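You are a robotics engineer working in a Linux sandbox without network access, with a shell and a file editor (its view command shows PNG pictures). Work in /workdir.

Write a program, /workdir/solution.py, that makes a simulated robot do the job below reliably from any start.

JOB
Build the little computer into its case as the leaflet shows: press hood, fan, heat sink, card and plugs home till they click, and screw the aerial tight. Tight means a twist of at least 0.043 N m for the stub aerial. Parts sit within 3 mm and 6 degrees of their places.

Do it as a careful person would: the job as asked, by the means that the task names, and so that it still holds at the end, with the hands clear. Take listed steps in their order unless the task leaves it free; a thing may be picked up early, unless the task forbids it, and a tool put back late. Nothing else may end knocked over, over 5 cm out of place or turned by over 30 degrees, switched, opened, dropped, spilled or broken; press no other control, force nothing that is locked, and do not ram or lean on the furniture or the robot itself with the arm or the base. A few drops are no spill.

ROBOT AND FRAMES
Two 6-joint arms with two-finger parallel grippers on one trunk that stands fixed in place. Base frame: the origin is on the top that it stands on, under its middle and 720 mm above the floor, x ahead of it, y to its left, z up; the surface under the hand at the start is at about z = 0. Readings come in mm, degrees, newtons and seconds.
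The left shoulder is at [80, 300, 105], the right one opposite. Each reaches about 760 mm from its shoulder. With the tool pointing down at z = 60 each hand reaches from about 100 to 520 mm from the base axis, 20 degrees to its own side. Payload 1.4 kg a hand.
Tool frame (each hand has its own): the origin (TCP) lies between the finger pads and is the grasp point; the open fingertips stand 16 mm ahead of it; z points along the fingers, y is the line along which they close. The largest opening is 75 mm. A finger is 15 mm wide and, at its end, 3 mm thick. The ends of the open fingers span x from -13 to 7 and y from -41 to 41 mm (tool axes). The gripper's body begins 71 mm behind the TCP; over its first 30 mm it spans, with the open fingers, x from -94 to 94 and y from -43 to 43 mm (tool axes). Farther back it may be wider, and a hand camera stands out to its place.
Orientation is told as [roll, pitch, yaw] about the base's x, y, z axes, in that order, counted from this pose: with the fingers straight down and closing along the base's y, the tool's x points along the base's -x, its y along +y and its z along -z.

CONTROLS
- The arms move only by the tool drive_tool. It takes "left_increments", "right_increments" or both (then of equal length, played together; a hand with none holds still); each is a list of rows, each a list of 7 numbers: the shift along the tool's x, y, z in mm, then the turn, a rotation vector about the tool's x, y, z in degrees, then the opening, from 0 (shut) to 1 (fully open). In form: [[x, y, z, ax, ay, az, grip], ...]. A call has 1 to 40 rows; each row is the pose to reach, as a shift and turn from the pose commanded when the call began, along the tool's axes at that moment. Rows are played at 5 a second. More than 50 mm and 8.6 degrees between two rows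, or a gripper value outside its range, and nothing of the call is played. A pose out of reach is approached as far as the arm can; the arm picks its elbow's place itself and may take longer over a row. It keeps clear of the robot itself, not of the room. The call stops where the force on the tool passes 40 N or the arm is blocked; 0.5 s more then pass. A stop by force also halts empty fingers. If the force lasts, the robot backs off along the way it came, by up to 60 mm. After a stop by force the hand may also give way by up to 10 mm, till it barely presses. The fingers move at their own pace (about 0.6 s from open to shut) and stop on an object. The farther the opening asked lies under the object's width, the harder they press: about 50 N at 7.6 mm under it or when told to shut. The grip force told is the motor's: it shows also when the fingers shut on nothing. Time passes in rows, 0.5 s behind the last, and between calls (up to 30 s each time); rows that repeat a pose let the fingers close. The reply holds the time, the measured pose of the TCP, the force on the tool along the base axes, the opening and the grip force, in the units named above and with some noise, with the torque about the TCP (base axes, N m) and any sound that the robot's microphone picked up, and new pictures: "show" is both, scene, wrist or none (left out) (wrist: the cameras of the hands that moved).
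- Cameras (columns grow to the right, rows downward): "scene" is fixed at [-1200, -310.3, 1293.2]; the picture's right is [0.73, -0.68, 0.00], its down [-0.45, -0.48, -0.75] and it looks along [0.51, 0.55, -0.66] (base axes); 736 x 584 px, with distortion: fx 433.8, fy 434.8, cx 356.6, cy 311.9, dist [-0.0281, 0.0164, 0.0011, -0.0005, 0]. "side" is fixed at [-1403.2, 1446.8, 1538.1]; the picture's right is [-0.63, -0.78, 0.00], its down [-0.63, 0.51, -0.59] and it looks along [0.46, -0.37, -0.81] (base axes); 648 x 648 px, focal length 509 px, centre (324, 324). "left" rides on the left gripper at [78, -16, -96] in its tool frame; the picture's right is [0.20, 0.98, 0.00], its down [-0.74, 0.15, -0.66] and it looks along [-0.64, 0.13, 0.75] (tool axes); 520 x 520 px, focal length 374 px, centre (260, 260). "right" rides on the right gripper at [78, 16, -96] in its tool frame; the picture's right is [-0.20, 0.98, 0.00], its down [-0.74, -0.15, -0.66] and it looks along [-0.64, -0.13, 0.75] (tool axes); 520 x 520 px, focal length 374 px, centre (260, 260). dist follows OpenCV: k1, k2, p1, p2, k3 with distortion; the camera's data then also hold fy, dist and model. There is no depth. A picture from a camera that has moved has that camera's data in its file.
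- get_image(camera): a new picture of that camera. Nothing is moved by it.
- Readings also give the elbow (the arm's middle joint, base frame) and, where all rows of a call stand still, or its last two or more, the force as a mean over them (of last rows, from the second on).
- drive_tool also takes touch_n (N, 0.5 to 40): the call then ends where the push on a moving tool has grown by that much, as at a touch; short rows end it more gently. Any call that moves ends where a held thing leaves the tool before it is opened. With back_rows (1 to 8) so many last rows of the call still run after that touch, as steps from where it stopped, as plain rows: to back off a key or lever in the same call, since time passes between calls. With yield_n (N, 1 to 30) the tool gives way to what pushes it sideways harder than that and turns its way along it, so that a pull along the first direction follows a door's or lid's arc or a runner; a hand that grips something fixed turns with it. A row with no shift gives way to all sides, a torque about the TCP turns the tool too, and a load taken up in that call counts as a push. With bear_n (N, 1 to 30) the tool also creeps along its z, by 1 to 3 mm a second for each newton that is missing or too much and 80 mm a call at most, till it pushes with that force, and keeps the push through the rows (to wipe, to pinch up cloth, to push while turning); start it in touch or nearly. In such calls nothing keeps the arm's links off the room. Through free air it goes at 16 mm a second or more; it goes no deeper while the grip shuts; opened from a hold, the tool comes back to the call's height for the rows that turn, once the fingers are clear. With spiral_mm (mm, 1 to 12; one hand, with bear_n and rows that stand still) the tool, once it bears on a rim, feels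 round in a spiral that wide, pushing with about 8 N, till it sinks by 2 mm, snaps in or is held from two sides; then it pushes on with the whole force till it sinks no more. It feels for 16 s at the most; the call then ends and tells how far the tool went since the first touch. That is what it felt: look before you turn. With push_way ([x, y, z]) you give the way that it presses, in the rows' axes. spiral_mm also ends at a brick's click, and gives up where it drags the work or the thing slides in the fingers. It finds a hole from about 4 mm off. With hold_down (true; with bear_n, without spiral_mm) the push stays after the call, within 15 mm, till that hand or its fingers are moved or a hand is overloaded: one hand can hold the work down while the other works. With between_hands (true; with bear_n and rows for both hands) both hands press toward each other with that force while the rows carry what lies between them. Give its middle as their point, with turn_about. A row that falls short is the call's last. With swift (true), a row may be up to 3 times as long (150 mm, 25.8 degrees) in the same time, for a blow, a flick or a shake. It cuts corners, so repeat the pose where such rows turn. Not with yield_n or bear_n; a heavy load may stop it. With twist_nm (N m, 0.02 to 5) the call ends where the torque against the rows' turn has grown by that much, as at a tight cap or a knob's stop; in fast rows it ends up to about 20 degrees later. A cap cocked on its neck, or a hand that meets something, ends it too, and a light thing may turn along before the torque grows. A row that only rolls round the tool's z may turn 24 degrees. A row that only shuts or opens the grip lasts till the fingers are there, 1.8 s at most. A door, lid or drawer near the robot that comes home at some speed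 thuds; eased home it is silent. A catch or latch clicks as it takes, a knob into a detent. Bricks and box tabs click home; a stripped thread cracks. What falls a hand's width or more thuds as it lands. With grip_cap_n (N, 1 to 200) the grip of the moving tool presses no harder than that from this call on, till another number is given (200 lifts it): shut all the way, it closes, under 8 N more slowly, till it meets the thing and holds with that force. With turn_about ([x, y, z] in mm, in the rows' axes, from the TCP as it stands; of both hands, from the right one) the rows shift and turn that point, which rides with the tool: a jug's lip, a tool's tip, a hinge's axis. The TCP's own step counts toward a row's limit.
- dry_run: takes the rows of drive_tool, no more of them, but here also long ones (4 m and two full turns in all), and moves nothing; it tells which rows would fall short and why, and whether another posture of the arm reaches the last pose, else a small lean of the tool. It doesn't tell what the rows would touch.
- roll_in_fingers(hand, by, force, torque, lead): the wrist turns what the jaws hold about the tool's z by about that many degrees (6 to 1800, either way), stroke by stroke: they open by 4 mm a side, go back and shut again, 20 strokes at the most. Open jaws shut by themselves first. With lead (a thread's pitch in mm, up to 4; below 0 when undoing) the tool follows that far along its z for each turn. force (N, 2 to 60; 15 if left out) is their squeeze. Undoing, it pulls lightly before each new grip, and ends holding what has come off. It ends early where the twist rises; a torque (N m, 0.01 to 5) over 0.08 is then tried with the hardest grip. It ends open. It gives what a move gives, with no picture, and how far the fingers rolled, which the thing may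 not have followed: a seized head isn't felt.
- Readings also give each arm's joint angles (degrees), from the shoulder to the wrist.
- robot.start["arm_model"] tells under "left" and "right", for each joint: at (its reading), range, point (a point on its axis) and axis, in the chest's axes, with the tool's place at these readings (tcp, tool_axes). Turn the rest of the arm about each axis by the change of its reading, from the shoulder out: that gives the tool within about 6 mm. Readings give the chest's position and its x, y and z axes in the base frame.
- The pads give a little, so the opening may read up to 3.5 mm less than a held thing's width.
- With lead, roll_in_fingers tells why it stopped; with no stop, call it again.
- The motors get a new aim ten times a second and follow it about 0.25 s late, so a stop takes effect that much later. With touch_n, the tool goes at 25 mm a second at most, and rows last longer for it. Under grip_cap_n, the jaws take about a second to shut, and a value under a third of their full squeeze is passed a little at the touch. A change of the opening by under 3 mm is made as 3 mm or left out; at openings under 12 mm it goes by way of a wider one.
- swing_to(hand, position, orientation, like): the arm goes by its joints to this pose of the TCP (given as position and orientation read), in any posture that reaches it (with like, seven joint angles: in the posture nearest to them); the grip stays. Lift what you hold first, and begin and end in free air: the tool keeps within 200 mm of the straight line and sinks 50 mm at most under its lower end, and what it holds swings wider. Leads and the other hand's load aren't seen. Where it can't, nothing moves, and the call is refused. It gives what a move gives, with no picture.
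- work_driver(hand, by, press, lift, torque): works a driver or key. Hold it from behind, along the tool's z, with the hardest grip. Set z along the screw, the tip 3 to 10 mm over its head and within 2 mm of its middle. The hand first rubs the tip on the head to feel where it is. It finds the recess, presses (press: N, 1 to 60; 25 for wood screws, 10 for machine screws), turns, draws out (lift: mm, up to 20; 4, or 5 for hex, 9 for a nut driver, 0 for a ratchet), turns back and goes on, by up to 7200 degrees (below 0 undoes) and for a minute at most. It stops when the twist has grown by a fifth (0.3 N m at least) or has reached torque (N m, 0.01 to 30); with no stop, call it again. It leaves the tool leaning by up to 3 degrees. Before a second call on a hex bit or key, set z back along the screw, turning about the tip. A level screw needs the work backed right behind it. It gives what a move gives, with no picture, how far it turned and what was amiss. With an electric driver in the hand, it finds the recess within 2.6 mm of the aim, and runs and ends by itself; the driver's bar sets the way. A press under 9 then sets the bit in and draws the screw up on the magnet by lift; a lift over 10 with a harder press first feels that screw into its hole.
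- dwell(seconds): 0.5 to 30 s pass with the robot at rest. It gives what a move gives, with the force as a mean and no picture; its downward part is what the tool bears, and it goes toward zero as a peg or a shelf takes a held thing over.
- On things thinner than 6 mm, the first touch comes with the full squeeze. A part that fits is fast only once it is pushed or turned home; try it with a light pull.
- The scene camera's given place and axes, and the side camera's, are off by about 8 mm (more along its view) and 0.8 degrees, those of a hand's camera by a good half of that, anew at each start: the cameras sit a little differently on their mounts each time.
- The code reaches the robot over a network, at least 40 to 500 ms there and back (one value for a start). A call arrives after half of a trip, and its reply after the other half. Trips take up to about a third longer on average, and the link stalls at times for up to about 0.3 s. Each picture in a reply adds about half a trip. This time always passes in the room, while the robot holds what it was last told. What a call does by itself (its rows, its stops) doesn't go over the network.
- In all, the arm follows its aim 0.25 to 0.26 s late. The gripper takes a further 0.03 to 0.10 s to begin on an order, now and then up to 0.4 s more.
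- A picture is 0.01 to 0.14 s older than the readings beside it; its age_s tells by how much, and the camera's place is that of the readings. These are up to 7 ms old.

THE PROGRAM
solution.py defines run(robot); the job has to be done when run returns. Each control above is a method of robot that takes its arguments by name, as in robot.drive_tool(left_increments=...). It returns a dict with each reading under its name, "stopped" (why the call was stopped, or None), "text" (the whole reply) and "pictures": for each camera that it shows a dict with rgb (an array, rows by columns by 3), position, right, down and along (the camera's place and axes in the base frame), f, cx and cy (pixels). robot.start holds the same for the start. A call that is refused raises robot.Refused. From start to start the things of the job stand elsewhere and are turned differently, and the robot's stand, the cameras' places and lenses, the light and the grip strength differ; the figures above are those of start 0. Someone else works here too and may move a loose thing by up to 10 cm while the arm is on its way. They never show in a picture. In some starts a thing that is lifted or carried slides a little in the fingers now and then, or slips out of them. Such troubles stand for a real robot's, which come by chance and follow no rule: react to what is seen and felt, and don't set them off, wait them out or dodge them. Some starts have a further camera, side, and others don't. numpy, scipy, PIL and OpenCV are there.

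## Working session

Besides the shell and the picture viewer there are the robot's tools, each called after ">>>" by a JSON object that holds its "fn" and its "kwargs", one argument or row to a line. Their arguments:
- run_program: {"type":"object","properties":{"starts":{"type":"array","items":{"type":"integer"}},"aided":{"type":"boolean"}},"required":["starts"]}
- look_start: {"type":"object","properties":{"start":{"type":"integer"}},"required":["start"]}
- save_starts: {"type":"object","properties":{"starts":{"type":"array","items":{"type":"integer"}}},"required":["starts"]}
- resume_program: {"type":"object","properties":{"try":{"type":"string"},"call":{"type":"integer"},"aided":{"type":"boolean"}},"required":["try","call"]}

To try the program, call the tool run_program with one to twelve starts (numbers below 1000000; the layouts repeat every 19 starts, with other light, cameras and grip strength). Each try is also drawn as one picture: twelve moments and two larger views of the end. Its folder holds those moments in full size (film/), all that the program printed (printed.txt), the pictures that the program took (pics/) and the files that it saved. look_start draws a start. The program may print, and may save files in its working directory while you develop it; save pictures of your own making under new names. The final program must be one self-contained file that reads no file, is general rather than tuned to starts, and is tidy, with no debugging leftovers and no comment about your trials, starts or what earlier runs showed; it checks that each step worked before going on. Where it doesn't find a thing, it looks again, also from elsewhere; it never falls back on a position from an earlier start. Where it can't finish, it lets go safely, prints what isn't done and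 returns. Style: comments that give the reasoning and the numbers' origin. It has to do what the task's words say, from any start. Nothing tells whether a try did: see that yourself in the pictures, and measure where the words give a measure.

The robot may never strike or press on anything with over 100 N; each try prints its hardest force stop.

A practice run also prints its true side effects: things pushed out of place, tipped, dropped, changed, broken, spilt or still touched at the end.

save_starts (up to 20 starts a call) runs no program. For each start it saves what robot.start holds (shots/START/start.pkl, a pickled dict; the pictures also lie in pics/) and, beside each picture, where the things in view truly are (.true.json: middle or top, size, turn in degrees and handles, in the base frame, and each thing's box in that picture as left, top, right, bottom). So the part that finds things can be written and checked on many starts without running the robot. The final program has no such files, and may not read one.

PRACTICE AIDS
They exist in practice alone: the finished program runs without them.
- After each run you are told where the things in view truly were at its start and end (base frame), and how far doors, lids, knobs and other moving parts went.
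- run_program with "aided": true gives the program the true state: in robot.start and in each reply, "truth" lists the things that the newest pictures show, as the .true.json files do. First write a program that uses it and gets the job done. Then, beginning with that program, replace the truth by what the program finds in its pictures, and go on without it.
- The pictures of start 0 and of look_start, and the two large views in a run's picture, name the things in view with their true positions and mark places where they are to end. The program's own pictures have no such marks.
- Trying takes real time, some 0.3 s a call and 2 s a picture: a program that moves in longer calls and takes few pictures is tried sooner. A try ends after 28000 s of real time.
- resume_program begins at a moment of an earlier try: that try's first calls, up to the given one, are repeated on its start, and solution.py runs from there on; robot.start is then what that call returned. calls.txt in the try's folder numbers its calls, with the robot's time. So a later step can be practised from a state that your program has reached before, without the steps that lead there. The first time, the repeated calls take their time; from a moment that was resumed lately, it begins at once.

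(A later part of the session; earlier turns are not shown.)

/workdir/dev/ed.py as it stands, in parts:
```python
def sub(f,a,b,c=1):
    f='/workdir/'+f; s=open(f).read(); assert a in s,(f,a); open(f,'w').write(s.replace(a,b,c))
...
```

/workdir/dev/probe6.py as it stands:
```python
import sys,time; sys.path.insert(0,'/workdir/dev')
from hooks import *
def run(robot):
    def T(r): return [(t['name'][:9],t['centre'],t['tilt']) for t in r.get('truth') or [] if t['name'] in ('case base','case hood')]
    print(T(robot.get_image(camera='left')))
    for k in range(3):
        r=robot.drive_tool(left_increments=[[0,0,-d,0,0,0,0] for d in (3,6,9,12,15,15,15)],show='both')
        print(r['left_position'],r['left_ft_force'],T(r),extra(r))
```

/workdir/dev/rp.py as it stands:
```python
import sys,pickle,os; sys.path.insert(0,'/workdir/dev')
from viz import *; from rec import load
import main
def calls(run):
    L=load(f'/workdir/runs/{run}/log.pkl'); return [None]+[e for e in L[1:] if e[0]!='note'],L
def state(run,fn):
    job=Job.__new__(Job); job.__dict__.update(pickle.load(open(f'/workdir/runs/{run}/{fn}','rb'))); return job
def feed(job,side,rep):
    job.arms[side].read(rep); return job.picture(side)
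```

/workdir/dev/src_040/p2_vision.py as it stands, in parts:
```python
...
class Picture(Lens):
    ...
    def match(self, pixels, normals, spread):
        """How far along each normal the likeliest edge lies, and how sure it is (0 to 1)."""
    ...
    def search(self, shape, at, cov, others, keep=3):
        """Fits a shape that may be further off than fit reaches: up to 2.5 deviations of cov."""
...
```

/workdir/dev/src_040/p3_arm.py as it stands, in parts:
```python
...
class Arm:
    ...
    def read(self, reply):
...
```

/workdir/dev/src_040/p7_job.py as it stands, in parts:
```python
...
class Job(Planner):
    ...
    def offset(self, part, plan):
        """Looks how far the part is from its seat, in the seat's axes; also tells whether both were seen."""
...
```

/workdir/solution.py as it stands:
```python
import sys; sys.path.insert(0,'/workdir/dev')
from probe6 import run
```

```bash
cd /workdir; ls; wc -l src/*; grep -n "def insert" -A110 src/p7_job.py
```

```text
dev
pics
runs
shots
solution.py
src
start0
   113 src/p0_head.py
   246 src/p1_shapes.py
   200 src/p2_vision.py
   323 src/p3_arm.py
   335 src/p4_cell.py
   185 src/p5_find.py
   189 src/p5z_seek.py
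   249 src/p6_plan.py
   446 src/p7_job.py
  2286 total
203:    def insert(self, part, plan):
204-        """Puts the held part on its pins, socket or stud, and presses it till it clicks."""
205-        side, arm, belief = plan.hold.side, self.arms[plan.hold.side], self.belief
206-        snaps, rest = (part.clicks, part.rest) if plan.host == part.host else (False, 0)
207-        self.check_hold(plan)
208-        self.over(side, self.seat_of(plan) @ self.present_hold().grasp, part.clear)
209-        clicks = arm.clicks
210-        # Seen from low down, a slim upright part measures up to 1.3 mm further from the camera than it is.
211-        eye = carry(plan.hold.grasp, belief.local[side + " eye"][:3, 3])
212-        bias = np.interp(np.degrees(np.arctan2(eye[2], norm(eye[:2]))), (45, 66), (1.3, 0)) * (part.name in IN_HOLDER)
213-        for aside in np.array(self.ASIDES) - (bias, 0):
214-            self.stir(part.name, self.LOADED)
215-            height = self.line_up(part, plan, aside)
216-            self.dip(plan, height - part.lead + 6)
217-            error, _ = self.offset(part, plan)
218-            print("  DIPPED", part.name, aside, error.round(1))  #D
219-            if error[2] < part.caught and norm(error[:2]) < 4:
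220-                if part.lead > 6 and error[2] > rest + 1.5:
221-                    self.lower(plan, rest)
222-                if snaps and arm.clicks == clicks:
223-                    self.press(plan)
224-                self.relax(side)
225-                if snaps and arm.clicks > clicks:
226-                    return
227-                # A click may go unheard: a part that has borne the hardest push and is seen down is home.
228-                error, seen = self.offset(part, plan)
229-                if (seen and error[2] < 2) if snaps else error[2] < rest + 3:
230-                    return
231-            print("RETRY", part.name)  #D
232-            self.glide(side, flat(z=part.clear - error[2]) @ belief.where(side), show="wrist")
233-        raise Trouble(f"the {part.name} does not go in")
234-
235-    # --- Letting go.
236-
237-    def withdraw(self, side, name):
238-        """Draws the open fingers up clear of the part."""
239-        tool, top = self.belief.where(side), PARTS[name].shape.heights(self.belief.where(name))[1]
240-        self.glide(side, raised(tool, top + 15 - carry(tool, TIPS)[2], self.is_loose(PARTS[name])), show="wrist")
241-
242-    def release(self, side, host):
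243-        arm, belief, name = self.arms[side], self.belief, self.held[side]
244-        belief.attach(name, host)
245-        belief.loosen(name, self.play_of(name) / 4)
246-        self.held[side] = None
247-        arm.drive([arm.aim] * 2, grip=(self.hold.width + 7) / WIDEST)
248-        self.withdraw(side, name)
249-
250-    def settle(self, part, plan):
251-        """Lets go of a part that is home. One that has clicked is fast; the others must be seen to stay."""
252-        side, home = plan.hold.side, plan.seat @ flat(z=part.rest)
253-        self.seated.append(part.name)
254-        self.release(side, part.host)
255-        seen = self.look(side, *self.hosts(part.name), part.name)[-1]
256-        error = diff(home, self.belief.local[part.name])
257-        print("  settled", part.name, seen, error.round(1))  #D
258-        if not part.clicks and (seen is False or max(norm(error[:2]), error[2]) > 3 or norm(error[3:5 if part.turns == ROUND else 6]) > 6):
259-            self.seated.remove(part.name)
260-            if seen is False:
261-                self.fall(part.name)
262-            raise Trouble(f"the {part.name} has not stayed in its place")
263-        self.belief.put(part.name, part.host, home, (0.3, 0.3, 0.2, 0.3, 0.3, 0.4))
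264-
265-    def stand(self, part, plan):
266-        """Brings the held part down on the table."""
267-        side, belief = plan.hold.side, self.belief
268-        self.check_hold(plan)
269-        self.over(side, plan.seat @ self.present_hold().grasp, 25)
270-        for height in (25, 14):
271-            self.look(side, part.name)
272-            self.check_hold(plan)
273-            self.land(side, self.reach(side, flat(z=height) @ plan.seat @ self.present_hold().grasp), show="wrist")
274-        # With nothing else in view the table's height is in doubt by some mm, so the part is felt down.
275-        for depth in (2, 6, 10):
276-            self.lower(plan, -depth)
277-            print("  set down", depth, diff(self.seat_of(plan), belief.where(part.name)).round(1), self.arms[side].push())  #D
278-            if belief.where(part.name)[2, 3] > plan.seat[2, 3] - depth:
279-                break
280-        self.relax(side)
281-
282-    def set_down(self, part, plan):
283-        """Leaves the held part on the table, or back in the holder."""
284-        (self.stand if plan.host == "table" else self.insert)(part, plan)
285-        self.release(plan.hold.side, plan.host)
286-        if plan.host == "table" and tilt_of(plan.seat) > 4:
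287-            self.fall(part.name)
288-        elif plan.host == "table":
289-            self.stand_on_table(part.name, self.belief.where(part.name), 5)
290-            self.merits[part.name] = self.FOUND
291-
292-    # --- The aerial.
293-
294-    def round_aerial(self, side, yaw):
295-        """A hold 2 mm further from the fingers' straight edge than usual: once tight, the aerial tends to roll off it."""
296-        return Hold(side, flat(0, 0, PARTS["aerial"].holds[0][2] + 2, yaw) @ DOWN @ pose((2, 0, 0) - TIPS), 10.8)
297-
298-    def stroke_room(self):
299-        """The hand, and the yaws from and to which it can best turn round the aerial: up to 160 degrees."""
300-        at, options = self.belief.where("aerial"), []
301-        for side in self.arms:
302-            eases = [self.ease(PARTS["aerial"], self.round_aerial(side, yaw), at, 0, self.SPARE, self.EASY) for yaw in range(0, 360, 20)] * 2
303-            for first, count in itertools.product(range(18), range(2, 9)):
304-                least = min(eases[first:first + count + 1])
305-                if least > -np.inf:
306-                    options.append((count + least / 4, side, 20 * (first + count), 20 * first))
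307-        if not options:
308-            raise Trouble("no hand can turn round the aerial")
309-        return max(options)[1:]
310-
311-    def stroke(self, side, grasps, squeeze):
312-        """One stroke clockwise with a light push, and back with open fingers. Returns the twist at
313-        its end, or None if the fingers have come off; with no squeeze, that is the wrist's own friction."""
```

```bash
cd /workdir; sed -n 1,202p src/p7_job.py
```

```text
# ---------------------------------------------------------------------------------------------
# The job.

class Job(Planner):
    # Where to aim in turn, in the tool's x and y, if a part that looks lined up does not go in.
    # Its place in the fingers is least sure along x, toward the camera.
    ASIDES = ((0, 0), (0, 0), (1, 0), (-1, 0), (0, 0.9), (0, -0.9), (1.9, 0), (-1.9, 0), (1, 1), (-1, -1), (1, -1), (-1, 1))

    def __init__(self, robot):
        super().__init__(robot)
        self.origin = None  # what the held part was taken from, and its pose there
        self.tight = False

    def seat_of(self, plan):
        return self.belief.where(plan.host) @ plan.seat

    def over(self, side, goal, rise, slant=False, **options):
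        self.park(OTHER[side])
        self.travel(side, self.above(side, goal, rise, slant), show="wrist", **options)

    def behold(self, side, name):
        """Measures a part and what it stands on; one of the two must be seen."""
        names = self.hosts(name) + [name]
        if not any(self.look(side, *names)):
            raise self.lose(name)

    # --- Taking a part.

    def straddle(self, part, hold):
        """Brings the open fingers down on both sides of the part; or, for a hold of no width, shut ones onto it."""
        side, arm, belief = hold.side, self.arms[hold.side], self.belief
        # The fingers line up just over the part's top, where a landing's swing touches nothing.
        rise, slant, hindered = self.clearing(part, hold, belief.where(part.name)), self.is_loose(part), 0
        self.over(side, belief.where(part.name) @ hold.grasp, rise, slant, grip=hold.width and (hold.width + self.SPARE) / WIDEST)
        for i in range(10):
            self.behold(side, part.name)
            hover = self.reach(side, raised(belief.where(part.name) @ hold.grasp, rise, slant), lean=25, margin=5)
            error = diff(belief.tool_at(side, hover), belief.where(side))
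            print("  hover", error.round(2), arm.surprise.round(2))  #D
            if norm(error[:2]) > 1.8 + 0.2 * i or abs(error[2]) > 3 + 0.2 * i or norm(error[3:]) > 1.8 + 0.2 * i:
                self.land(side, hover, slant, show="wrist")
                continue
            for j in range(3):
                self.glide(side, belief.where(part.name) @ hold.grasp, show="wrist")
                self.behold(side, part.name)
                error = diff(belief.where(part.name) @ hold.grasp, belief.where(side))
                print("  down", error.round(2), arm.surprise.round(2), arm.reply[side + "_ft_force"])  #D
                if part.name in self.fallen:  # the fingertips go right down to the table, and may meet it 3 mm early
                    upward = (belief.where(part.name) @ hold.grasp)[2, :3]
                    error[:3] -= upward * np.clip(upward @ error[:3], 0, 3)
                if norm(error[:2]) < 2.6 + 0.4 * j + 0.1 * i and abs(error[2]) < 2.5 + 0.6 * j and norm(error[3:]) < 4:
                    return
                if norm(error[:3]) > (5 if j else 8) or abs(error[1]) > 5:  # the hand stands on something
                    hindered += 1
                    break
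            self.withdraw(side, part.name)
            if hindered > 1:
                break
        if part.name in self.fallen:  # it may not lie as it seemed to
            self.merits[part.name] = 0.0
        raise Trouble(f"the fingers do not get round the {part.name}")

    def check_grip(self, side):
        """The pads give, so the opening reads up to 3.5 mm less than the part's width."""
        opening = self.arms[side].opening
        if not self.hold.width - 4.2 < opening < self.hold.width + 3.5:
            raise Trouble(f"the fingers stand {opening} mm apart, for a part of {self.hold.width}")

    def check_hold(self, plan):
        self.check_grip(plan.hold.side)
        if norm(diff(plan.hold.grasp, self.present_hold().grasp)[3:]) > 8:
            raise Slid(f"the {self.held[plan.hold.side]} has turned in the fingers")

    def pick(self, part, hold):
        side, arm, belief = hold.side, self.arms[hold.side], self.belief
        self.hold = hold
        self.straddle(part, hold)
        self.origin = belief.parent[part.name], belief.local[part.name]
        arm.drive([arm.aim] * 2, grip=0, grip_cap_n=200, show="wrist")
        if arm.opening < 1 and self.look(side, part.name) == [False]:
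            self.fall(part.name)
        self.check_grip(side)
        belief.attach(part.name, side)
        self.held[side] = part.name
        self.fallen.pop(part.name, None)
        self.stir(part.name, self.CLOSING)
        self.look(side, part.name)
        self.glide(side, raised(belief.where(side), 25, self.origin[0] == "table"), show="wrist")
        self.check_grip(side)
        self.stir(part.name, self.LOADED)
        self.look(side, part.name)
        print("  lifted", arm.opening, diff(inv(hold.grasp), belief.local[part.name]).round(2), arm.surprise.round(2))  #D

    def drag(self, part):
        """Draws a part out of a spot where no hand can take it, pressing on it with the shut fingers' rubber."""
        self.hold, shift = self.choose_drag(part) or (None, None)
        if self.hold:
            print("DRAG", part.name, self.hold.side, round(self.hold.lean), shift.round())  #D
            side, arm = self.hold.side, self.arms[self.hold.side]
            self.straddle(part, self.hold)
            rows = [arm.joints] * 3 + self.line_to(side, pose(shift) @ self.belief.where(side), 5)
            self.bear(side, [row + arm.load(row, TIPS, 8) for row in rows])
            self.belief.local[part.name] = pose(shift) @ self.belief.local[part.name]
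            self.relax(side)
            self.withdraw(side, part.name)

    def stir(self, name, spread):
        self.belief.loosen(name, self.in_fingers(name, spread))
        self.stirred.add(name)

    # --- Putting it in.

    def offset(self, part, plan):
        """Looks how far the part is from its seat, in the seat's axes; also tells whether both were seen."""
        side, root = plan.hold.side, self.root(plan.host)
        around = [name for name in ("hood", root, "board") if name == root or root == "base" and name in self.seated]
        self.check_grip(side)
        *place, load = self.look(side, *around, part.name)
        if False in place and True not in place:
            raise self.lose(root)
        self.check_hold(plan)
        error = diff(self.seat_of(plan), self.belief.where(part.name))
        print("  offset", part.name, error.round(2), place, load, self.arms[side].surprise.round(2), self.arms[side].reply[side + "_ft_force"], self.arms[side].reply["time_s"])  #D
        return error, any(place) and load is not False

    def line_up(self, part, plan, aside):
        """Brings the held part to hang where the shoulder alone will swing it onto its place, and
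        returns its height. Each landing scatters by about 0.6 mm, so it is repeated until one is good."""
        side, arm, belief = plan.hold.side, self.arms[plan.hold.side], self.belief
        hover, low, unseen = part.lead + self.HOVER, False, 0
        for i in range(16):
            (error, seen), local = self.offset(part, plan), belief.local[part.name]
            goal = flat(*belief.where(side)[:2, :2] @ aside) @ self.seat_of(plan) @ flat(z=part.lead)
            passing = flat(*belief.where(plan.host)[:2, :2] @ part.inward) @ goal
            miss = diff(goal, belief.tool_at(side, arm.swing(arm.joints, local[:3, 3], error[2] - part.lead)) @ local)
            if part.turns == ROUND:
                miss[5] = 0
            print("  miss", miss.round(2))  #D
            if seen and norm(miss[:2]) < part.play + 0.04 * i and abs(error[2] - hover) < 3 and norm(miss[3:]) < 1.2 + 0.08 * i:
                return error[2]
            unseen += not seen
            if unseen > 3:
                raise Trouble(f"the {part.name} and its place are not both in view")
            # The first landing at a new place may be 5 mm off, so it keeps clear of everything;
            # a part that has come to rest on something, or is not seen, goes back up there.
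            if low:
                ready = error[2] < hover + 3.5 and arm.push() < 6
            else:
                ready = error[2] < part.clear + 6 and norm(diff(passing, belief.where(part.name))[:2]) < 2.5 + 0.15 * i
            if seen and ready:
                joints = arm.swing(self.reach(side, (goal if low else passing) @ inv(local), 3, 3), local[:3, 3], -self.HOVER)
            else:
                joints = self.reach(side, flat(z=part.clear - part.lead) @ passing @ inv(local), 8, 4)
            low = seen and ready
            self.land(side, joints, show="wrist")
        raise Trouble(f"the {part.name} does not come to hang over its place")

    def touched(self, plan):
        """A touch may shift the base or the holder on the table."""
        if plan.host != "table":
            self.belief.loosen(self.root(plan.host), (0.3, 0.3, 0.02, 0.02, 0.02, 0.2))

    def dip(self, plan, drop):
        """Lowers the held part by the shoulder alone: several joints would not keep in step. Where
        it meets something, each mm that is left over presses with about 0.7 N."""
        side, arm = plan.hold.side, self.arms[plan.hold.side]
        rows = [arm.swing(arm.aimed(), self.foot(side), d) for d in np.linspace(0, drop, int(drop / 3) + 2)[1:]]
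        self.bear(side, rows + rows[-1:] * 2, show="wrist")
        self.touched(plan)

    def lower(self, plan, height):
        """Sinks the held part to this height over its seat at 20 mm a second, and lets it bear with about 4 N."""
        side, arm = plan.hold.side, self.arms[plan.hold.side]
        local = self.belief.local[self.held[side]]
        rows = self.line_to(side, flat(z=height - 1) @ self.seat_of(plan) @ inv(local), 4)
        self.bear(side, rows + [rows[-1] + arm.load(rows[-1], local[:3, 3], 3)] * 3, show="wrist")
        self.touched(plan)

    def press(self, plan):
        """Presses the held part straight down, harder and harder, until something clicks.
        Push fits need up to 24 N; the gears' give costs a tenth of what is asked."""
        side, arm = plan.hold.side, self.arms[plan.hold.side]
        clicks, start = arm.clicks, arm.joints
        for low, high in ((4, 20), (20, 27), (27, 34)):
            loads = [arm.load(start, self.foot(side), force) for force in (*np.linspace(low, high, 5)[1:], high, high)]
            self.bear(side, [start + load + arm.LAG * np.clip(load, -1, 1) for load in loads])
            print("  press", high, arm.reply[side + "_ft_force"], (arm.joints - start).round(1))  #D
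            if arm.clicks > clicks or arm.reply["stopped"]:
                break
        self.touched(plan)
        self.stir(self.held[side], self.LOADED)

    def relax(self, side):
        """Takes the push off, or the hand would plunge when it lets go."""
        for _ in range(3):
            self.bear(side, [self.arms[side].joints] * 2, show="wrist")
            print("  relaxed", self.arms[side].reply[side + "_ft_force"])  #D
            if self.arms[side].push() < 6:
                break
```

```bash
cd /workdir; sed -n 310,446p src/p7_job.py; cat src/p0_head.py
```

```text
    def stroke(self, side, grasps, squeeze):
        """One stroke clockwise with a light push, and back with open fingers. Returns the twist at
        its end, or None if the fingers have come off; with no squeeze, that is the wrist's own friction."""
        arm, belief = self.arms[side], self.belief
        poses = [belief.where("aerial") @ grasp for grasp in grasps]
        if squeeze:
            arm.drive([arm.aim] * 2, grip=0, grip_cap_n=squeeze)
            self.check_grip(side)
        whole = self.bear(side, [row + arm.load(row, TIPS, 3 * bool(squeeze)) for row in self.rows_through(side, poses[1:])])
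        twist = arm.reply[side + "_wrist_torque"][2] if whole and arm.opening > self.hold.width - 2.5 else None
        print("  stroke", squeeze, twist, arm.opening, arm.reply[side + "_ft_force"])  #D
        self.bear(side, [arm.joints])
        arm.drive([arm.aim] * 2, grip=(self.hold.width + 11) / WIDEST)
        rows = self.rows_through(side, poses[-2::-1])
        self.play(side, rows, rows[-1:] * 3, show="wrist")
        belief.loosen("aerial", (0.1, 0.1, 0.4, 0.3, 0.3, 0))
        self.look(side, "base", "hood", "aerial")
        print("  back", diff(poses[0], belief.where(side)).round(1), arm.surprise.round(2), belief.local["aerial"][:3, 3].round(1))  #D
        return twist

    def screw(self):
        """Turns the aerial down stroke by stroke; its thread has three turns. The fingers limit the
        twist: squeezing with about 24 N they slip on it at some 0.12 N m, far under what strips it."""
        side, start, end = self.stroke_room()
        grasps = [self.round_aerial(side, yaw).grasp for yaw in np.linspace(start, end, int(np.ceil((start - end) / 7)) + 1)]
        self.hold = self.round_aerial(side, start)
        self.straddle(PARTS["aerial"], self.hold)
        # The wrist's friction is 0.035 N m as a rule, and each reading scatters by 0.015. So two of
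        # the last three strokes must show well over the 0.043 that is asked.
        friction, twists = max(self.stroke(side, grasps, 0) or 0, 0.035), []
        for turned in range(0, 8 * 360, start - end):
            twist = self.stroke(side, grasps, 20 if turned < 6 * 360 else 40)
            twists += [] if twist is None else [twist - friction]
            if len(twists) > 1 and min(twists[-1], max(twists[-3:-1])) > 0.075:
                self.tight = True
                break
        self.withdraw(side, "aerial")
        print("SCREWED", turned, friction, np.round(twists, 2))  #D
        if not self.tight:
            raise Trouble("the aerial does not get tight")

    # --- From the first look to the last.

    def begin(self):
        for side in self.arms:
            self.see_fingers(side, self.picture(side))
        for side in self.arms:
            self.play(side, [self.PARKED])
        self.survey()
        self.robot.mark(self, "surveyed")  #D

    def advance(self, part):
        """Brings one part from wherever it is into its place."""
        for _ in range(6):
            self.locate(part.name)
            if part.name in self.seated:
                break
            plan, why = self.choose(part), f"no hand can bring the {part.name} to its place"
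            if not plan and part.name in self.held.values():
                raise Trouble(why)
            if not plan:
                if part.name in self.missed and self.is_loose(part):
                    self.drag(part)
                raise self.lose(part.name, why)
            print("PLAN", part.name, plan.hold.side, plan.hold.width, round(plan.hold.lean), plan.host, round(plan.merit, 1), *(["tilt", round(tilt_of(plan.seat))] if tilt_of(plan.seat) > 1 else []))  #D
            if part.name not in self.held.values():
                self.pick(part, plan.hold)
                self.robot.mark(self, part.name[:4] + "_picked")  #D
            if plan.host == "table":
                self.set_down(part, plan)
            else:
                self.insert(part, plan)
                self.settle(part, plan)
                self.robot.mark(self, part.name[:4] + "_done")  #D
        if part.name not in self.seated:
            raise Trouble(f"the {part.name} finds no place to be taken from")
        if part.name == "aerial":
            self.screw()

    def recover(self, keep):
        """Gets the hands out of trouble: up into free air, and empty unless they keep their load."""
        for side, arm in self.arms.items():
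            name = self.held[side]
            arm.steady()
            if name:
                arm.drive([arm.aim] * 3)  # fingers that have lost their part take a moment to shut
                if arm.opening < self.hold.width - 4.2:
                    self.held[side] = None
                    self.fall(name)
                    self.robot.mark(self, "dropped")  #D
            elif self.hold and self.hold.side == side and arm.grip < 0.01 < arm.opening - 1:
                arm.drive([arm.aim] * 2, grip=(self.hold.width + self.SPARE) / WIDEST)
            tool = self.belief.where(side)
            if tool[2, 3] < 135:
                self.play(side, self.leg(side, arm.joints, 140))
            if self.held[side] and not keep:
                self.set_down(PARTS[name], Plan(0, self.present_hold(), *self.origin))

    def install(self, part):
        self.hold, self.failed, trouble = None, [], None
        for _ in range(12):
            try:
                if trouble:
                    self.recover(keep=isinstance(trouble, (Missing, Slid)))
                return self.advance(part)
            except Lost:
                raise
            except Trouble as new:
                print(f"Trouble with the {part.name}: {new}.")
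                trouble = new
                if self.hold and not isinstance(new, (Missing, Slid)):
                    self.failed.append(self.hold)
        raise Trouble(f"the {part.name} has failed twelve times")

    def finish(self):
        """Leaves the hands empty and clear, as far as that can be done safely."""
        for action in (lambda: self.recover(keep=False), lambda: self.park("left"), lambda: self.park("right")):
            try:
                action()
            except Trouble as trouble:
                print(f"While clearing the hands: {trouble}.")


def run(robot):
    job = Job(robot)
    parts = [part for part in PARTS.values() if part.host]
    try:
        job.begin()
        for part in parts:
            job.install(part)
    except Trouble as trouble:
        print(f"Giving up: {trouble}.")
    job.finish()
    undone = [f"the {part.name} is not in its place" for part in parts if part.name not in job.seated]
    undone += [] if job.tight else ["the aerial is not tight"]
    print("Not done: " + "; ".join(undone) + "." if undone else "Done: all parts are in, and the aerial is tight.")
"""Build the little computer into its case, in the leaflet's order.

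The arms' readings are off by millimetres and degrees, far more than the parts' chamfers allow.
So everything is done by sight: edge models of the parts are fitted to the hand cameras' pictures,
and one Kalman filter turns these fits into the places of the parts and the errors of the arms.
A part is lined up over its place in one picture with that place, pressed home, and looked at again.
Lengths are in mm and angles in degrees throughout.
"""
import functools
import itertools
from dataclasses import dataclass

import cv2
import numpy as np
from scipy.optimize import minimize, nnls

cv2.setNumThreads(1)


class Trouble(Exception):
    """A step that did not work; the message says what was seen or felt."""


class Slid(Trouble):
    """A part has turned in the fingers, so the plan for it no longer holds."""


class Missing(Trouble):
    """A thing is not where it was, and has to be looked for."""


class Lost(Trouble):
    """A thing has been looked for everywhere, in vain."""


# ---------------------------------------------------------------------------------------------
# Rigid motions, as 4 x 4 matrices. A small one is also a 6-vector: shift, then rotation vector.

def pose(shift=(0, 0, 0), turn=(0, 0, 0)):
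    m = np.eye(4)
    m[:3, :3] = cv2.Rodrigues(np.radians(np.array(turn, float)))[0]
    m[:3, 3] = shift
    return m


def frame(axes, origin):
    """A pose from axes (as columns) that were told with rounding."""
    u, _, v = np.linalg.svd(axes)
    m = pose(origin)
    m[:3, :3] = u @ v
    return m


def flat(x=0.0, y=0.0, z=0.0, yaw=0.0):
    return pose((x, y, z), (0, 0, yaw))


def about(point, turn):
    return pose(point, turn) @ pose(-point)


def inv(m):
    out = np.eye(4)
    out[:3, :3] = m[:3, :3].T
    out[:3, 3] = -m[:3, :3].T @ m[:3, 3]
    return out


def step(d):
    return pose(d[:3], d[3:])


def diff(a, b):
    """The 6-vector d, in the axes of a, with a @ step(d) = b."""
    m = inv(a) @ b
    return np.concatenate([m[:3, 3], np.degrees(cv2.Rodrigues(m[:3, :3])[0].ravel())])


def adjoint(m):
    """Carries a small motion from the frame m into the frame that m is given in."""
    out = np.zeros((6, 6))
    out[:3, :3] = out[3:, 3:] = m[:3, :3]
    out[:3, 3:] = np.radians(np.cross(m[:3, 3], m[:3, :3].T).T)
    return out


def carry(m, points):
    return points @ m[:3, :3].T + m[:3, 3]


def norm(v):
    return np.linalg.norm(v, axis=-1)


def unit(v):
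    return v / np.maximum(norm(v), 1e-12)[..., None]


def wrap(angle):
    return (angle + 180) % 360 - 180


def tilt_of(m):
    return np.degrees(np.arccos(np.clip(m[2, 2], -1, 1)))


def raised(tool, rise, slant=False):
    """The tool so much higher: straight over where it is, or with slant back along its fingers."""
    return pose(rise * tool[:3, 2] / min(tool[2, 2], -0.5) if slant else (0, 0, rise)) @ tool


DOWN = pose(turn=(0, 180, 0))  # the tool at roll, pitch and yaw 0
WIDEST = 75.0  # the opening at grip 1
```

```bash
cd /workdir; grep -n "class Part" -A75 src/p1_shapes.py
```

```text
(no output)
```

```bash
cd /workdir; cat dev/_t2.py; ls runs | tail -40; grep -ah "DIPPED\|RETRY\|press \|relaxed\|offset" runs/040_start319/verbose.txt | grep -a -A12 "DIPPED card" | head -80
```

```text
import sys; sys.path.insert(0,'/workdir/dev')
import re,numpy as np
from rp import *
import hooks
np.set_printoptions(precision=2,suppress=True,linewidth=200)
for run,name in (('040_start319','board'),('040_start319','card'),('040_start321','aerial')):
  C=calls(run)[0]
  L=open(f'/workdir/runs/{run}/verbose.txt',errors='ignore').read().split('\n')
  n=None; print(run)
  for l in L:
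    m=re.match(r'   see (\d+) ',l)
    if m: n=int(m[1])
    if l.startswith(('  DIPPED '+name,'  settled '+name)):
        for k in range(n,n-4,-1):
            r=C[k][2]
            if isinstance(r,dict) and r.get('truth'):
                t=hooks.truth_of(r,name); b=hooks.truth_of(r,'board'); print(n,l, t and (t['centre'],t['tilt']), b and (b['centre'],b['tilt'])); break
  del C
037_start256
037_start269
038_start266
038_start267
038_start268
038_start270
038_start271
038_start272
038_start273
038_start274
038_start275
038_start288
038_start294
038_start307
039_start272
039_start275
039_start276
039_start277
039_start278
039_start279
039_start280
039_start281
039_start282
039_start283
039_start284
039_start288
040_start319
040_start320
040_start321
040_start322
040_start323
040_start324
040_start325
040_start326
040_start327
040_start328
040_start329
040_start330
041_start323
042_start323
  DIPPED card [0. 0.] [ 0.6 -0.4  3.4 -0.1 -0.4  0. ]
  press 20 [2.2, 0.2, 22.3] [-0.   0.2  0.4 -0.2 -0.4 -0.1]
  press 27 [0.0, -1.1, 26.3] [-0.1  0.6  0.6 -0.3 -0.5 -0.1]
  press 34 [2.0, -0.7, 33.3] [-0.1  0.9  0.8 -0.5 -0.4 -0.1]
  relaxed [1.2, 1.0, 4.7]
  offset card [ 0.88 -0.37  2.55 -0.18  0.64 -0.08] [True, True] True [ 0.05  0.42 -0.32  0.16  0.06  0.12] [1.2, 1.0, 4.7] 245.4
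RETRY card
  offset card [ 1.67 -1.65 18.39 -0.08  0.66 -0.21] [True, True] True [-0.02 -0.28  0.86 -0.48  0.09  0.08] [0.0, -1.3, -2.4] 247.7
  offset card [ 0.75  0.3  10.17  0.91  0.4  -0.19] [True, True] True [ 0.02 -0.33  0.35 -0.1   0.01  0.03] [0.5, -2.1, 2.7] 250.6
  offset card [-0.54  0.45  9.88  0.88  0.74 -0.23] [True, True] True [-0.11 -0.29  0.33 -0.25 -0.23  0.09] [0.1, -0.8, 1.8] 253.3
  offset card [ 0.31 -1.3   3.   -0.4  -0.02 -0.2 ] [True, True] True [-0.11 -0.29  0.33 -0.25 -0.23  0.09] [-0.8, 0.1, 4.0] 255.8
  DIPPED card [0. 0.] [ 0.3 -1.3  3.  -0.4 -0.  -0.2]
  press 20 [-0.8, 0.0, 22.2] [-0.1  0.3  0.2 -0.2 -0.5 -0. ]
  press 27 [0.8, 0.1, 27.0] [-0.   0.8  0.5 -0.3 -0.5 -0. ]
  press 34 [0.7, 0.5, 33.9] [-0.   1.   0.6 -0.4 -0.6 -0. ]
  relaxed [-1.5, 0.1, 5.1]
  offset card [ 0.26 -1.41  2.61 -0.43 -0.61 -0.2 ] [True, True] True [-0.11 -0.29  0.33 -0.25 -0.23  0.09] [-1.5, 0.1, 5.1] 264.4
RETRY card
  offset card [ 0.26 -0.69 17.75 -0.28 -0.9  -0.31] [True, True] True [-0.01  0.32  0.34 -0.42  0.13 -0.01] [0.0, 0.3, -3.0] 266.7
  offset card [ 1.5   2.12  9.86  0.76  0.14 -0.2 ] [True, True] True [-0.05  0.36 -0.35  0.1   0.19 -0.01] [0.6, -0.3, 1.9] 269.4
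  offset card [ 1.22  0.87 10.41  0.81  0.5   0.09] [True, True] True [-0.16 -0.18  0.12  0.   -0.04 -0.25] [0.0, -0.5, 1.8] 272.2
  offset card [ 0.51  1.11 10.56  1.    0.38  0.01] [True, True] True [ 0.09 -0.2   0.1  -0.07  0.08  0.1 ] [0.4, -0.8, 1.6] 275.0
  offset card [ 1.51 -0.46  2.64 -0.21 -0.71  0.15] [True, True] True [ 0.09 -0.2   0.1  -0.07  0.08  0.1 ] [-3.3, -1.3, 3.9] 277.5
  DIPPED card [1. 0.] [ 1.5 -0.5  2.6 -0.2 -0.7  0.2]
  press 20 [-0.5, -0.8, 22.8] [ 0.   0.3  0.1 -0.1 -0.4 -0.1]
  press 27 [-0.2, 0.5, 26.5] [ 0.   0.8  0.5 -0.2 -0.5 -0.1]
  press 34 [2.3, -1.5, 34.3] [ 0.   1.   0.5 -0.2 -0.5 -0.1]
  relaxed [-3.5, -0.8, 3.1]
  offset card [ 1.62 -0.63  2.59 -0.44 -0.46  0.13] [True, True] True [ 0.09 -0.2   0.1  -0.07  0.08  0.1 ] [-3.5, -0.8, 3.1] 286.0
RETRY card
  offset card [ 1.82 -0.65 18.57 -0.54 -0.59  0.09] [True, True] True [ 0.08  0.23  0.22 -0.13  0.09 -0.03] [-0.1, -0.8, -3.4] 288.4
  offset card [-1.22 -0.53 22.23 -0.01  0.14 -0.02] [True, True] True [ 0.03 -0.2  -0.05  0.15 -0.05  0.05] [0.8, -1.0, 2.2] 291.1
  offset card [-1.96  0.38  9.92  0.78  0.46 -0.07] [True, True] True [ 0.12 -0.04  0.09 -0.03 -0.03  0.15] [0.8, -1.2, 2.5] 293.9
  offset card [-2.08  0.79 10.45  0.77  0.37 -0.18] [True, True] True [ 0.11  0.05 -0.16  0.17  0.02  0.29] [-0.1, -0.6, 1.5] 296.6
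  offset card [-1.24  0.65  2.14 -0.33 -0.37 -0.12] [True, True] True [ 0.11  0.05 -0.16  0.17  0.02  0.29] [-2.0, -0.4, 3.4] 299.1
  DIPPED card [-1.  0.] [-1.2  0.6  2.1 -0.3 -0.4 -0.1]
  press 20 [1.5, 0.3, 18.3] [-0.1  1.1  0.4 -0.8 -0.5 -0. ]
  relaxed [-1.3, -0.7, 2.1]
  offset hood [ 1.   -2.29 50.91 -0.91 -0.49 -0.23] [True, True] True [ 0.05 -0.01  0.51 -0.25 -0.22  0.13] [3.5, 0.8, 0.8] 336.2
  offset hood [ 1.33 -0.32 23.29  0.09 -0.4  -0.52] [True, True] True [ 0.05  0.03  0.11 -0.07  0.13  0.18] [0.7, -1.4, 1.7] 339.2
  offset hood [-0.24  2.44 12.42  0.86  0.29 -0.18] [True, True] True [-0.07  0.25 -0.23  0.01  0.04 -0.03] [0.3, -1.6, 2.2] 342.1
  offset hood [-0.21  0.77 12.37  0.92  0.28  0.04] [True, True] True [ 0.05 -0.1   0.13 -0.04  0.12  0.04] [0.7, -1.6, 1.5] 345.0
  offset hood [ 0.2   0.22  3.16 -0.4  -0.42  0.34] [True, True] True [ 0.05 -0.1   0.13 -0.04  0.12  0.04] [-1.4, -0.5, 3.8] 347.7
  DIPPED hood [0. 0.] [ 0.2  0.2  3.2 -0.4 -0.4  0.3]
  press 20 [-2.6, 1.0, 21.1] [-0.   0.4  0.3 -0.3 -0.3  0.3]
  relaxed [-1.4, -1.1, 1.0]
  offset fan [-0.74  1.05 41.84  0.05 -0.64 -0.22] [True, True, True] True [ 0.02 -0.36  0.39 -0.31  0.06 -0.36] [0.3, 0.7, 2.0] 381.4
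  offset fan [ 0.71 -0.31 21.52  0.38 -0.05  0.04] [True, True, True] True [-0.08 -0.07 -0.05 -0.09 -0.23 -0.25] [0.8, -1.2, 1.7] 384.4
```

```bash
cd /workdir; grep -n "^PARTS" -B32 -A32 src/*.py | cut -c1-260 | head -120
```

```text
src/p4_cell.py-1-
src/p4_cell.py-2-
src/p4_cell.py-3-# ---------------------------------------------------------------------------------------------
src/p4_cell.py-4-# The parts, in the leaflet's order.
src/p4_cell.py-5-
src/p4_cell.py-6-@dataclass
src/p4_cell.py-7-class Part:
src/p4_cell.py-8-    name: str
src/p4_cell.py-9-    shape: Shape
src/p4_cell.py-10-    host: str = None      # what it goes onto ...
src/p4_cell.py-11-    seat: tuple = None    # ... and where, in the host's frame
src/p4_cell.py-12-    turns: tuple = (0,)   # the yaws in which it fits there
src/p4_cell.py-13-    clear: float = 0.0    # how far over its seat it is well clear of everything
src/p4_cell.py-14-    lead: float = 0.0     # how far over its seat it stays when it misses its pins, socket or stud
src/p4_cell.py-15-    caught: float = 0.0   # how far it must have sunk to be pressed; sink, card and plugs hardly sink unpressed
src/p4_cell.py-16-    play: float = 0.7     # how well it is lined up: about half of what its chamfers catch
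src/p4_cell.py-17-    holds: tuple = ()     # x, y, height of the fingertips, yaw of the closing line from y, width
src/p4_cell.py-18-    clicks: bool = True
src/p4_cell.py-19-    rest: float = 0.0     # how far over its seat it is let go
src/p4_cell.py-20-    inward: tuple = (0, 0)  # how far beside its seat it passes the rim of the hood's window
src/p4_cell.py-21-
src/p4_cell.py-22-
src/p4_cell.py-23-HALVES, QUARTERS, ROUND = (0, 180), (0, 90, 180, 270), tuple(range(0, 360, 30))
src/p4_cell.py:24:PARTS = {part.name: part for part in (
src/p4_cell.py-25-    Part("base", base_shape()),
src/p4_cell.py-26-    Part("holder", holder_shape()),
src/p4_cell.py-27-    # The board lies too flat to take by its edges: its two USB sockets make a handle.
src/p4_cell.py-28-    Part("board", board_shape(), "base", (0, 0, 15.9), (0,), 22, 6.5, 3.7, 0.8,
src/p4_cell.py-29-         ((22, -9.5, 7, 0, 25.7), (22, -8.5, 6.5, 90, 16)), clicks=False),
src/p4_cell.py-30-    Part("heat sink", sink_shape(), "board", (-18, -8, 1.9), QUARTERS, 19, 4, 4, 0.55, ((0, 0, 5, 0, 22), (0, 0, 5, 90, 22))),
src/p4_cell.py-31-    Part("card", card_shape(), "board", (-14, 19, 1.9), HALVES, 21, 5.5, 7.5, 0.6, ((0, 0, 14, 0, 4.7), (0, 0, 15, 90, 33))),
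src/p4_cell.py-32-    Part("hood", hood_shape(), "base", (0, 0, 10), (0,), 24, 8, 5.5, 0.9, ((0, 0, 24, 0, 58.7),)),
src/p4_cell.py-33-    Part("fan", fan_shape(), "hood", (-18, -8, 37.8), QUARTERS, 21, 5.3, 3.7, 0.55, ((0, 0, 4, 0, 34), (0, 0, 4, 90, 34))),
src/p4_cell.py-34-    Part("aerial", aerial_shape(), "board", (26, 18, 8.7), ROUND, 28, 7, 4.2, 0.6,
src/p4_cell.py-35-         tuple((0, 0, 41, yaw, 10.8) for yaw in ROUND[:6]), clicks=False, rest=3, inward=(0, -2.5)),
src/p4_cell.py-36-    Part("receiver", plug_shape(49.3), "board", (22.05, 0, 2.9), HALVES, 28, 11, 11.5, 0.6, ((0, 0, 35, 90, 18), (0, 0, 35, 0, 8.5)), inward=(1.5, 0)),
src/p4_cell.py-37-    Part("stick", plug_shape(57.3), "board", (22.05, -17, 2.9), HALVES, 28, 11, 11.5, 0.6, ((0, 0, 43, 90, 18), (0, 0, 43, 0, 8.5)), inward=(1.5, 0)),
src/p4_cell.py-38-)}
src/p4_cell.py-39-IN_HOLDER = {"aerial": (30.2, 20, 11.8), "receiver": (28, -20, 12), "stick": (-28, -20, 12)}
src/p4_cell.py-40-OTHER = {"left": "right", "right": "left"}
src/p4_cell.py-41-TIPS = np.array([-1.5, 0, 16])  # the middle of the fingers' ends, in the tool's frame
src/p4_cell.py-42-PADS = np.array([-1.5, 0, 10])  # the middle of the patch that holds a part
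src/p4_cell.py-43-# The robot itself: a mast that leans back from a round foot, and the two arms' stands.
src/p4_cell.py-44-TRUNK = (Shape().turned((0, 0), [(0, 104), (60, 104)]).turned((0, 0), [(60, 80), (100, 80)])
src/p4_cell.py-45-         .hull([level(circle(46), (-2, 0), 100), level(circle(46), (-90, 0), 600)])
src/p4_cell.py-46-         .turned((60, 300), [(0, 70), (100, 70)]).turned((60, -300), [(0, 70), (100, 70)]).done(6))
src/p4_cell.py-47-
src/p4_cell.py-48-
src/p4_cell.py-49-# ---------------------------------------------------------------------------------------------
src/p4_cell.py-50-# The robot at its table: seeing, and getting about.
src/p4_cell.py-51-
src/p4_cell.py-52-class Cell:
src/p4_cell.py-53-    GOOD = 0.45            # the least score of a true fit; false ones of small shapes reach 0.4
src/p4_cell.py-54-    FAIR = 0.33            # enough for a held part and the dark aerial: they often stand against something as dark
src/p4_cell.py-55-    OVERHEAD = 80          # the things about that are not modelled are lower than this
src/p4_cell.py-56-    PARKED = np.array([-15, -10, 104, 80, 90, 0])  # high up and drawn in
```

```bash
cd /workdir; cat > dev/_t.py <<'E'
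import re,glob,collections,numpy as np
D=collections.defaultdict(list);S=collections.defaultdict(list);N=[]
for f in sorted(glob.glob('/workdir/runs/03[89]_start*/verbose.txt')+glob.glob('/workdir/runs/040_start*/verbose.txt')):
    L=[l for l in open(f,errors='ignore').read().split('\n') if re.match(r'  (DIPPED|press|offset|settled|relaxed)|RETRY|Trouble',l)]
    for i,l in enumerate(L):
        m=re.match(r'  DIPPED (.*?) \[.*?\] \[(.*?)\]',l)
        if m:
            name=m[1]; e=np.array(m[2].split(),float)
            j=i+1; pr=0
            while j<len(L) and L[j].startswith(('  press','  relaxed')): pr+=L[j].startswith('  press'); j+=1
            nxt=L[j] if j<len(L) else ''
            mm=re.match(r'  offset '+name+r' \[(.*?)\]',nxt)
            if nxt.startswith('  settled'):
                D[name].append(e[2]); S[name].append(float(re.search(r'\[(.*?)\]',nxt)[1].split()[2]))
            elif mm and pr==3:
                N.append((f.split('/')[3],name,e[2],float(mm[1].split()[2]),L[j+1][:14]))
for n in D: print(n,len(D[n]),np.percentile(D[n],[0,5,50,95,100]).round(1),np.percentile(S[n],[0,5,50,95,100]).round(1))
for x in N: print(x)
E
python dev/_t.py
```

```text
heat sink 36 [-0.2 -0.1  1.1  1.8  1.8] [-1.2 -0.7  0.2  0.7  1. ]
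card 36 [2.1 2.9 4.2 5.3 5.8] [-3.3 -2.  -0.6  0.6  0.8]
hood 34 [1.4 1.4 2.2 3.5 4.2] [0.3 0.4 0.8 1.5 1.8]
fan 36 [-0.3  0.4  0.9  1.8  2.7] [-0.8 -0.7 -0.1  0.8  1.2]
receiver 36 [1.6 2.1 5.  6.5 7.8] [-1.5 -1.   1.2  2.   2.5]
stick 36 [6.3 6.7 8.9 9.8 9.9] [-1.9 -1.2  0.3  2.1  2.2]
('039_start278', 'hood', np.float64(2.1), 0.3, '  settled hood')
('040_start319', 'card', np.float64(3.4), 2.55, 'RETRY card')
('040_start319', 'card', np.float64(3.0), 2.61, 'RETRY card')
('040_start319', 'card', np.float64(2.6), 2.59, 'RETRY card')
('040_start323', 'hood', np.float64(2.3), 0.04, '  settled hood')
```

```bash
cd /workdir/dev; cat > _e.py <<'E'
from ed import *
sub('src/p7_job.py','''                # A click may go unheard: a part that has borne the hardest push and is seen down is home.
                error, seen = self.offset(part, plan)
                if (seen and error[2] < 2) if snaps else error[2] < rest + 3:
''','''                # A click may go unheard: a part that has borne the hardest push is home
                # if it is seen far lower than it would stand beside its pins or socket.
                error, seen = self.offset(part, plan)
                if (seen and error[2] < part.lead / 4) if snaps else error[2] < rest + 3:
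''',1)
E
python _e.py && python build.py final && cd .. && wc solution.py && grep -n "#D\|mark(\|truth\|open(\|pickle" solution.py | head; cp -r src dev/src_043; cat dev/build.py
```

```text
  2253  15432 121813 solution.py
175:    def mark(self, at, outline, z, weight=1.0, up=1):
258:        s.mark((26.3 * a, 0), np.array([[0, -45.7], [4, -35], [-4, -35]]), 10, weight=2)
265:        s.mark((39 * a, 23.5 * b), circle(5), 1.9)
280:    s = Shape().prism((0, 0), oblong(22, 22), 0, 6, head=False).mark((0, 0), oblong(14.4, 14.4), 0, up=-1)
282:        s.prism(at, oblong(3, 3), 6, 18, foot=False, edges=max(np.abs(at)) > 9, weight=0.5).mark(at, oblong(3, 3), 18, 0.5)
290:    return s.mark((0, 0), oblong(28.4, 3.8), 0, up=-1).done(0.7)
298:    s.mark((-18, -8), circle(25, 32), 37.8)
311:        s.mark((13 * a, 13 * b), circle(3.8), 14.9)
312:    return s.mark((0, 0), circle(21.5, 32), 14.9).mark((0, 0), circle(9.9, 24), 13.5).done()
"""python build.py [dev|final]"""
import glob,sys
src=''.join(open(f).read() for f in sorted(glob.glob('/workdir/src/p*.py')))
open('/workdir/dev/main.py','w').write(src)
mode=sys.argv[1] if len(sys.argv)>1 else ''
if mode=='final':
    open('/workdir/solution.py','w').write(''.join(l for l in src.splitlines(True) if not l.rstrip().endswith('#D')))
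if mode=='dev':
    open('/workdir/solution.py','w').write("import sys; sys.path.insert(0,'/workdir/dev')\nfrom hooks import dev_run as run\n")
```

```bash
cd /workdir; cat > dev/_t.py <<'E'
import ast,re,collections
src=open('/workdir/solution.py').read(); t=ast.parse(src)
words=collections.Counter(re.findall(r'[A-Za-z_]\w*',re.sub(r'#.*','',src)))
for n in ast.walk(t):
    if isinstance(n,(ast.FunctionDef,ast.ClassDef)) and words[n.name]<2: print('unused def',n.name)
    if isinstance(n,ast.FunctionDef):
        st={x.id for x in ast.walk(n) if isinstance(x,ast.Name) and isinstance(x.ctx,ast.Store)}|{a.arg for a in n.args.args}
        ld={x.id for x in ast.walk(n) if isinstance(x,ast.Name) and isinstance(x.ctx,ast.Load)}
        u=st-ld-{'_','self'}
        if u: print('unused local',n.name,u)
names={x.id for x in ast.walk(t) if isinstance(x,ast.Name) and isinstance(x.ctx,ast.Store)}
print([n for n in names if words[n]<2])
at={x.attr for x in ast.walk(t) if isinstance(x,ast.Attribute) and isinstance(x.ctx,ast.Store)}
ld={x.attr for x in ast.walk(t) if isinstance(x,ast.Attribute) and isinstance(x.ctx,ast.Load)}
print('attr never read',at-ld)
E
python dev/_t.py; grep -n "print(" solution.py; grep -n -i "start\b.*#\|#.*\(start\|trial\|run \|runs\|tried\)" solution.py; awk 'length>150' solution.py | wc -l
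```

```text
unused local straddle {'arm'}
[]
attr never read set()
2226:                print(f"Trouble with the {part.name}: {new}.")
2238:                print(f"While clearing the hands: {trouble}.")
2249:        print(f"Giving up: {trouble}.")
2253:    print("Not done: " + "; ".join(undone) + "." if undone else "Done: all parts are in, and the aerial is tight.")
536:        # tried in steps of 2.5 pixels or more, along the two ways in which it is largest.
1134:                    # The arm runs 0.25 s behind and would cut the corners: it waits a row at each.
1691:            # A route takes long to find, so first the straight way is tried, if it is open.
4
```

```bash
cd /workdir/dev; cat > _e.py <<'E'
from ed import *
sub('src/p7_job.py','''        side, arm, belief = hold.side, self.arms[hold.side], self.belief
        # The fingers line up just over''','''        side, belief = hold.side, self.belief
        arm = self.arms[side]  #D
        # The fingers line up just over''',1)
E
python _e.py && python build.py final && python _t.py; cd ..; awk 'length>150 {print NR": "$0}' solution.py; python -c "import ast;ast.parse(open('solution.py').read())"; md5sum solution.py
```

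```text
[]
attr never read set()
914:     Part("receiver", plug_shape(49.3), "board", (22.05, 0, 2.9), HALVES, 28, 11, 11.5, 0.6, ((0, 0, 35, 90, 18), (0, 0, 35, 0, 8.5)), inward=(1.5, 0)),
1033:         if wide.score < max(fit.score + (-0.03 if slid else 0.07), self.GOOD) or wide.pixels < 0.6 * fit.pixels or picture.apart(shape, at, wide.at) < 1.5:
1463:                 rated += [self.rate(move @ at, 8) for move in [about(middle, angle * turn) for turn in turns] + [pose(middle * s) for s in (-0.05, 0.05)]]
1787:             seconds = [(0.0, hold) for hold in first(8, sorted(rescues, key=lambda hold: hold.lean), lambda hold: self.rest_for(part, hold) is not None)]
b0601c5bbf55be21b5fd5eb09359d0d4  solution.py
```

```bash
cd /workdir; sed -n 1030,1036p solution.py; sed -n 1459,1465p solution.py; sed -n 1784,1790p solution.py
```

```text
        wide, move = max(found, key=lambda pair: pair[0].score)
        # A held part that has not moved is found within 2.3 pixels; a small slide is in reach of the first fit too.
        slid = held and picture.apart(shape, at, fit.at) > 2.5
        if wide.score < max(fit.score + (-0.03 if slid else 0.07), self.GOOD) or wide.pixels < 0.6 * fit.pixels or picture.apart(shape, at, wide.at) < 1.5:
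            return fit
        belief.local[name] = belief.local[name] @ move
        belief.loosen(mover, play)
        for angle, count in ((14, 8), (10, 6), (5, 5), (2.5, 4)):
            rated = self.leaders(rated, count)
            for _, at in list(rated):
                middle = carry(at, self.shape.middle)
                rated += [self.rate(move @ at, 8) for move in [about(middle, angle * turn) for turn in turns] + [pose(middle * s) for s in (-0.05, 0.05)]]
        fits = [self.near(at, 2, 5) for _, at in self.leaders(rated, 4)]
        return max(fits, key=self.evidence, default=NO_FIT)
            rest = part.shape.resting(here)
            firsts = first(3, (take + (rest,) for take in takes), lambda take: can_take(take[1]))
            rescues = [hold for hold in self.rescues(part, rest) if hold.hand().heights(rest @ hold.grasp)[0] > -1.5]
            seconds = [(0.0, hold) for hold in first(8, sorted(rescues, key=lambda hold: hold.lean), lambda hold: self.rest_for(part, hold) is not None)]
        for relay, second, at in itertools.islice(self.relays(part, firsts, seconds, rest), 40):
            if direct and relay.merit < direct.merit + 4:
                break
```

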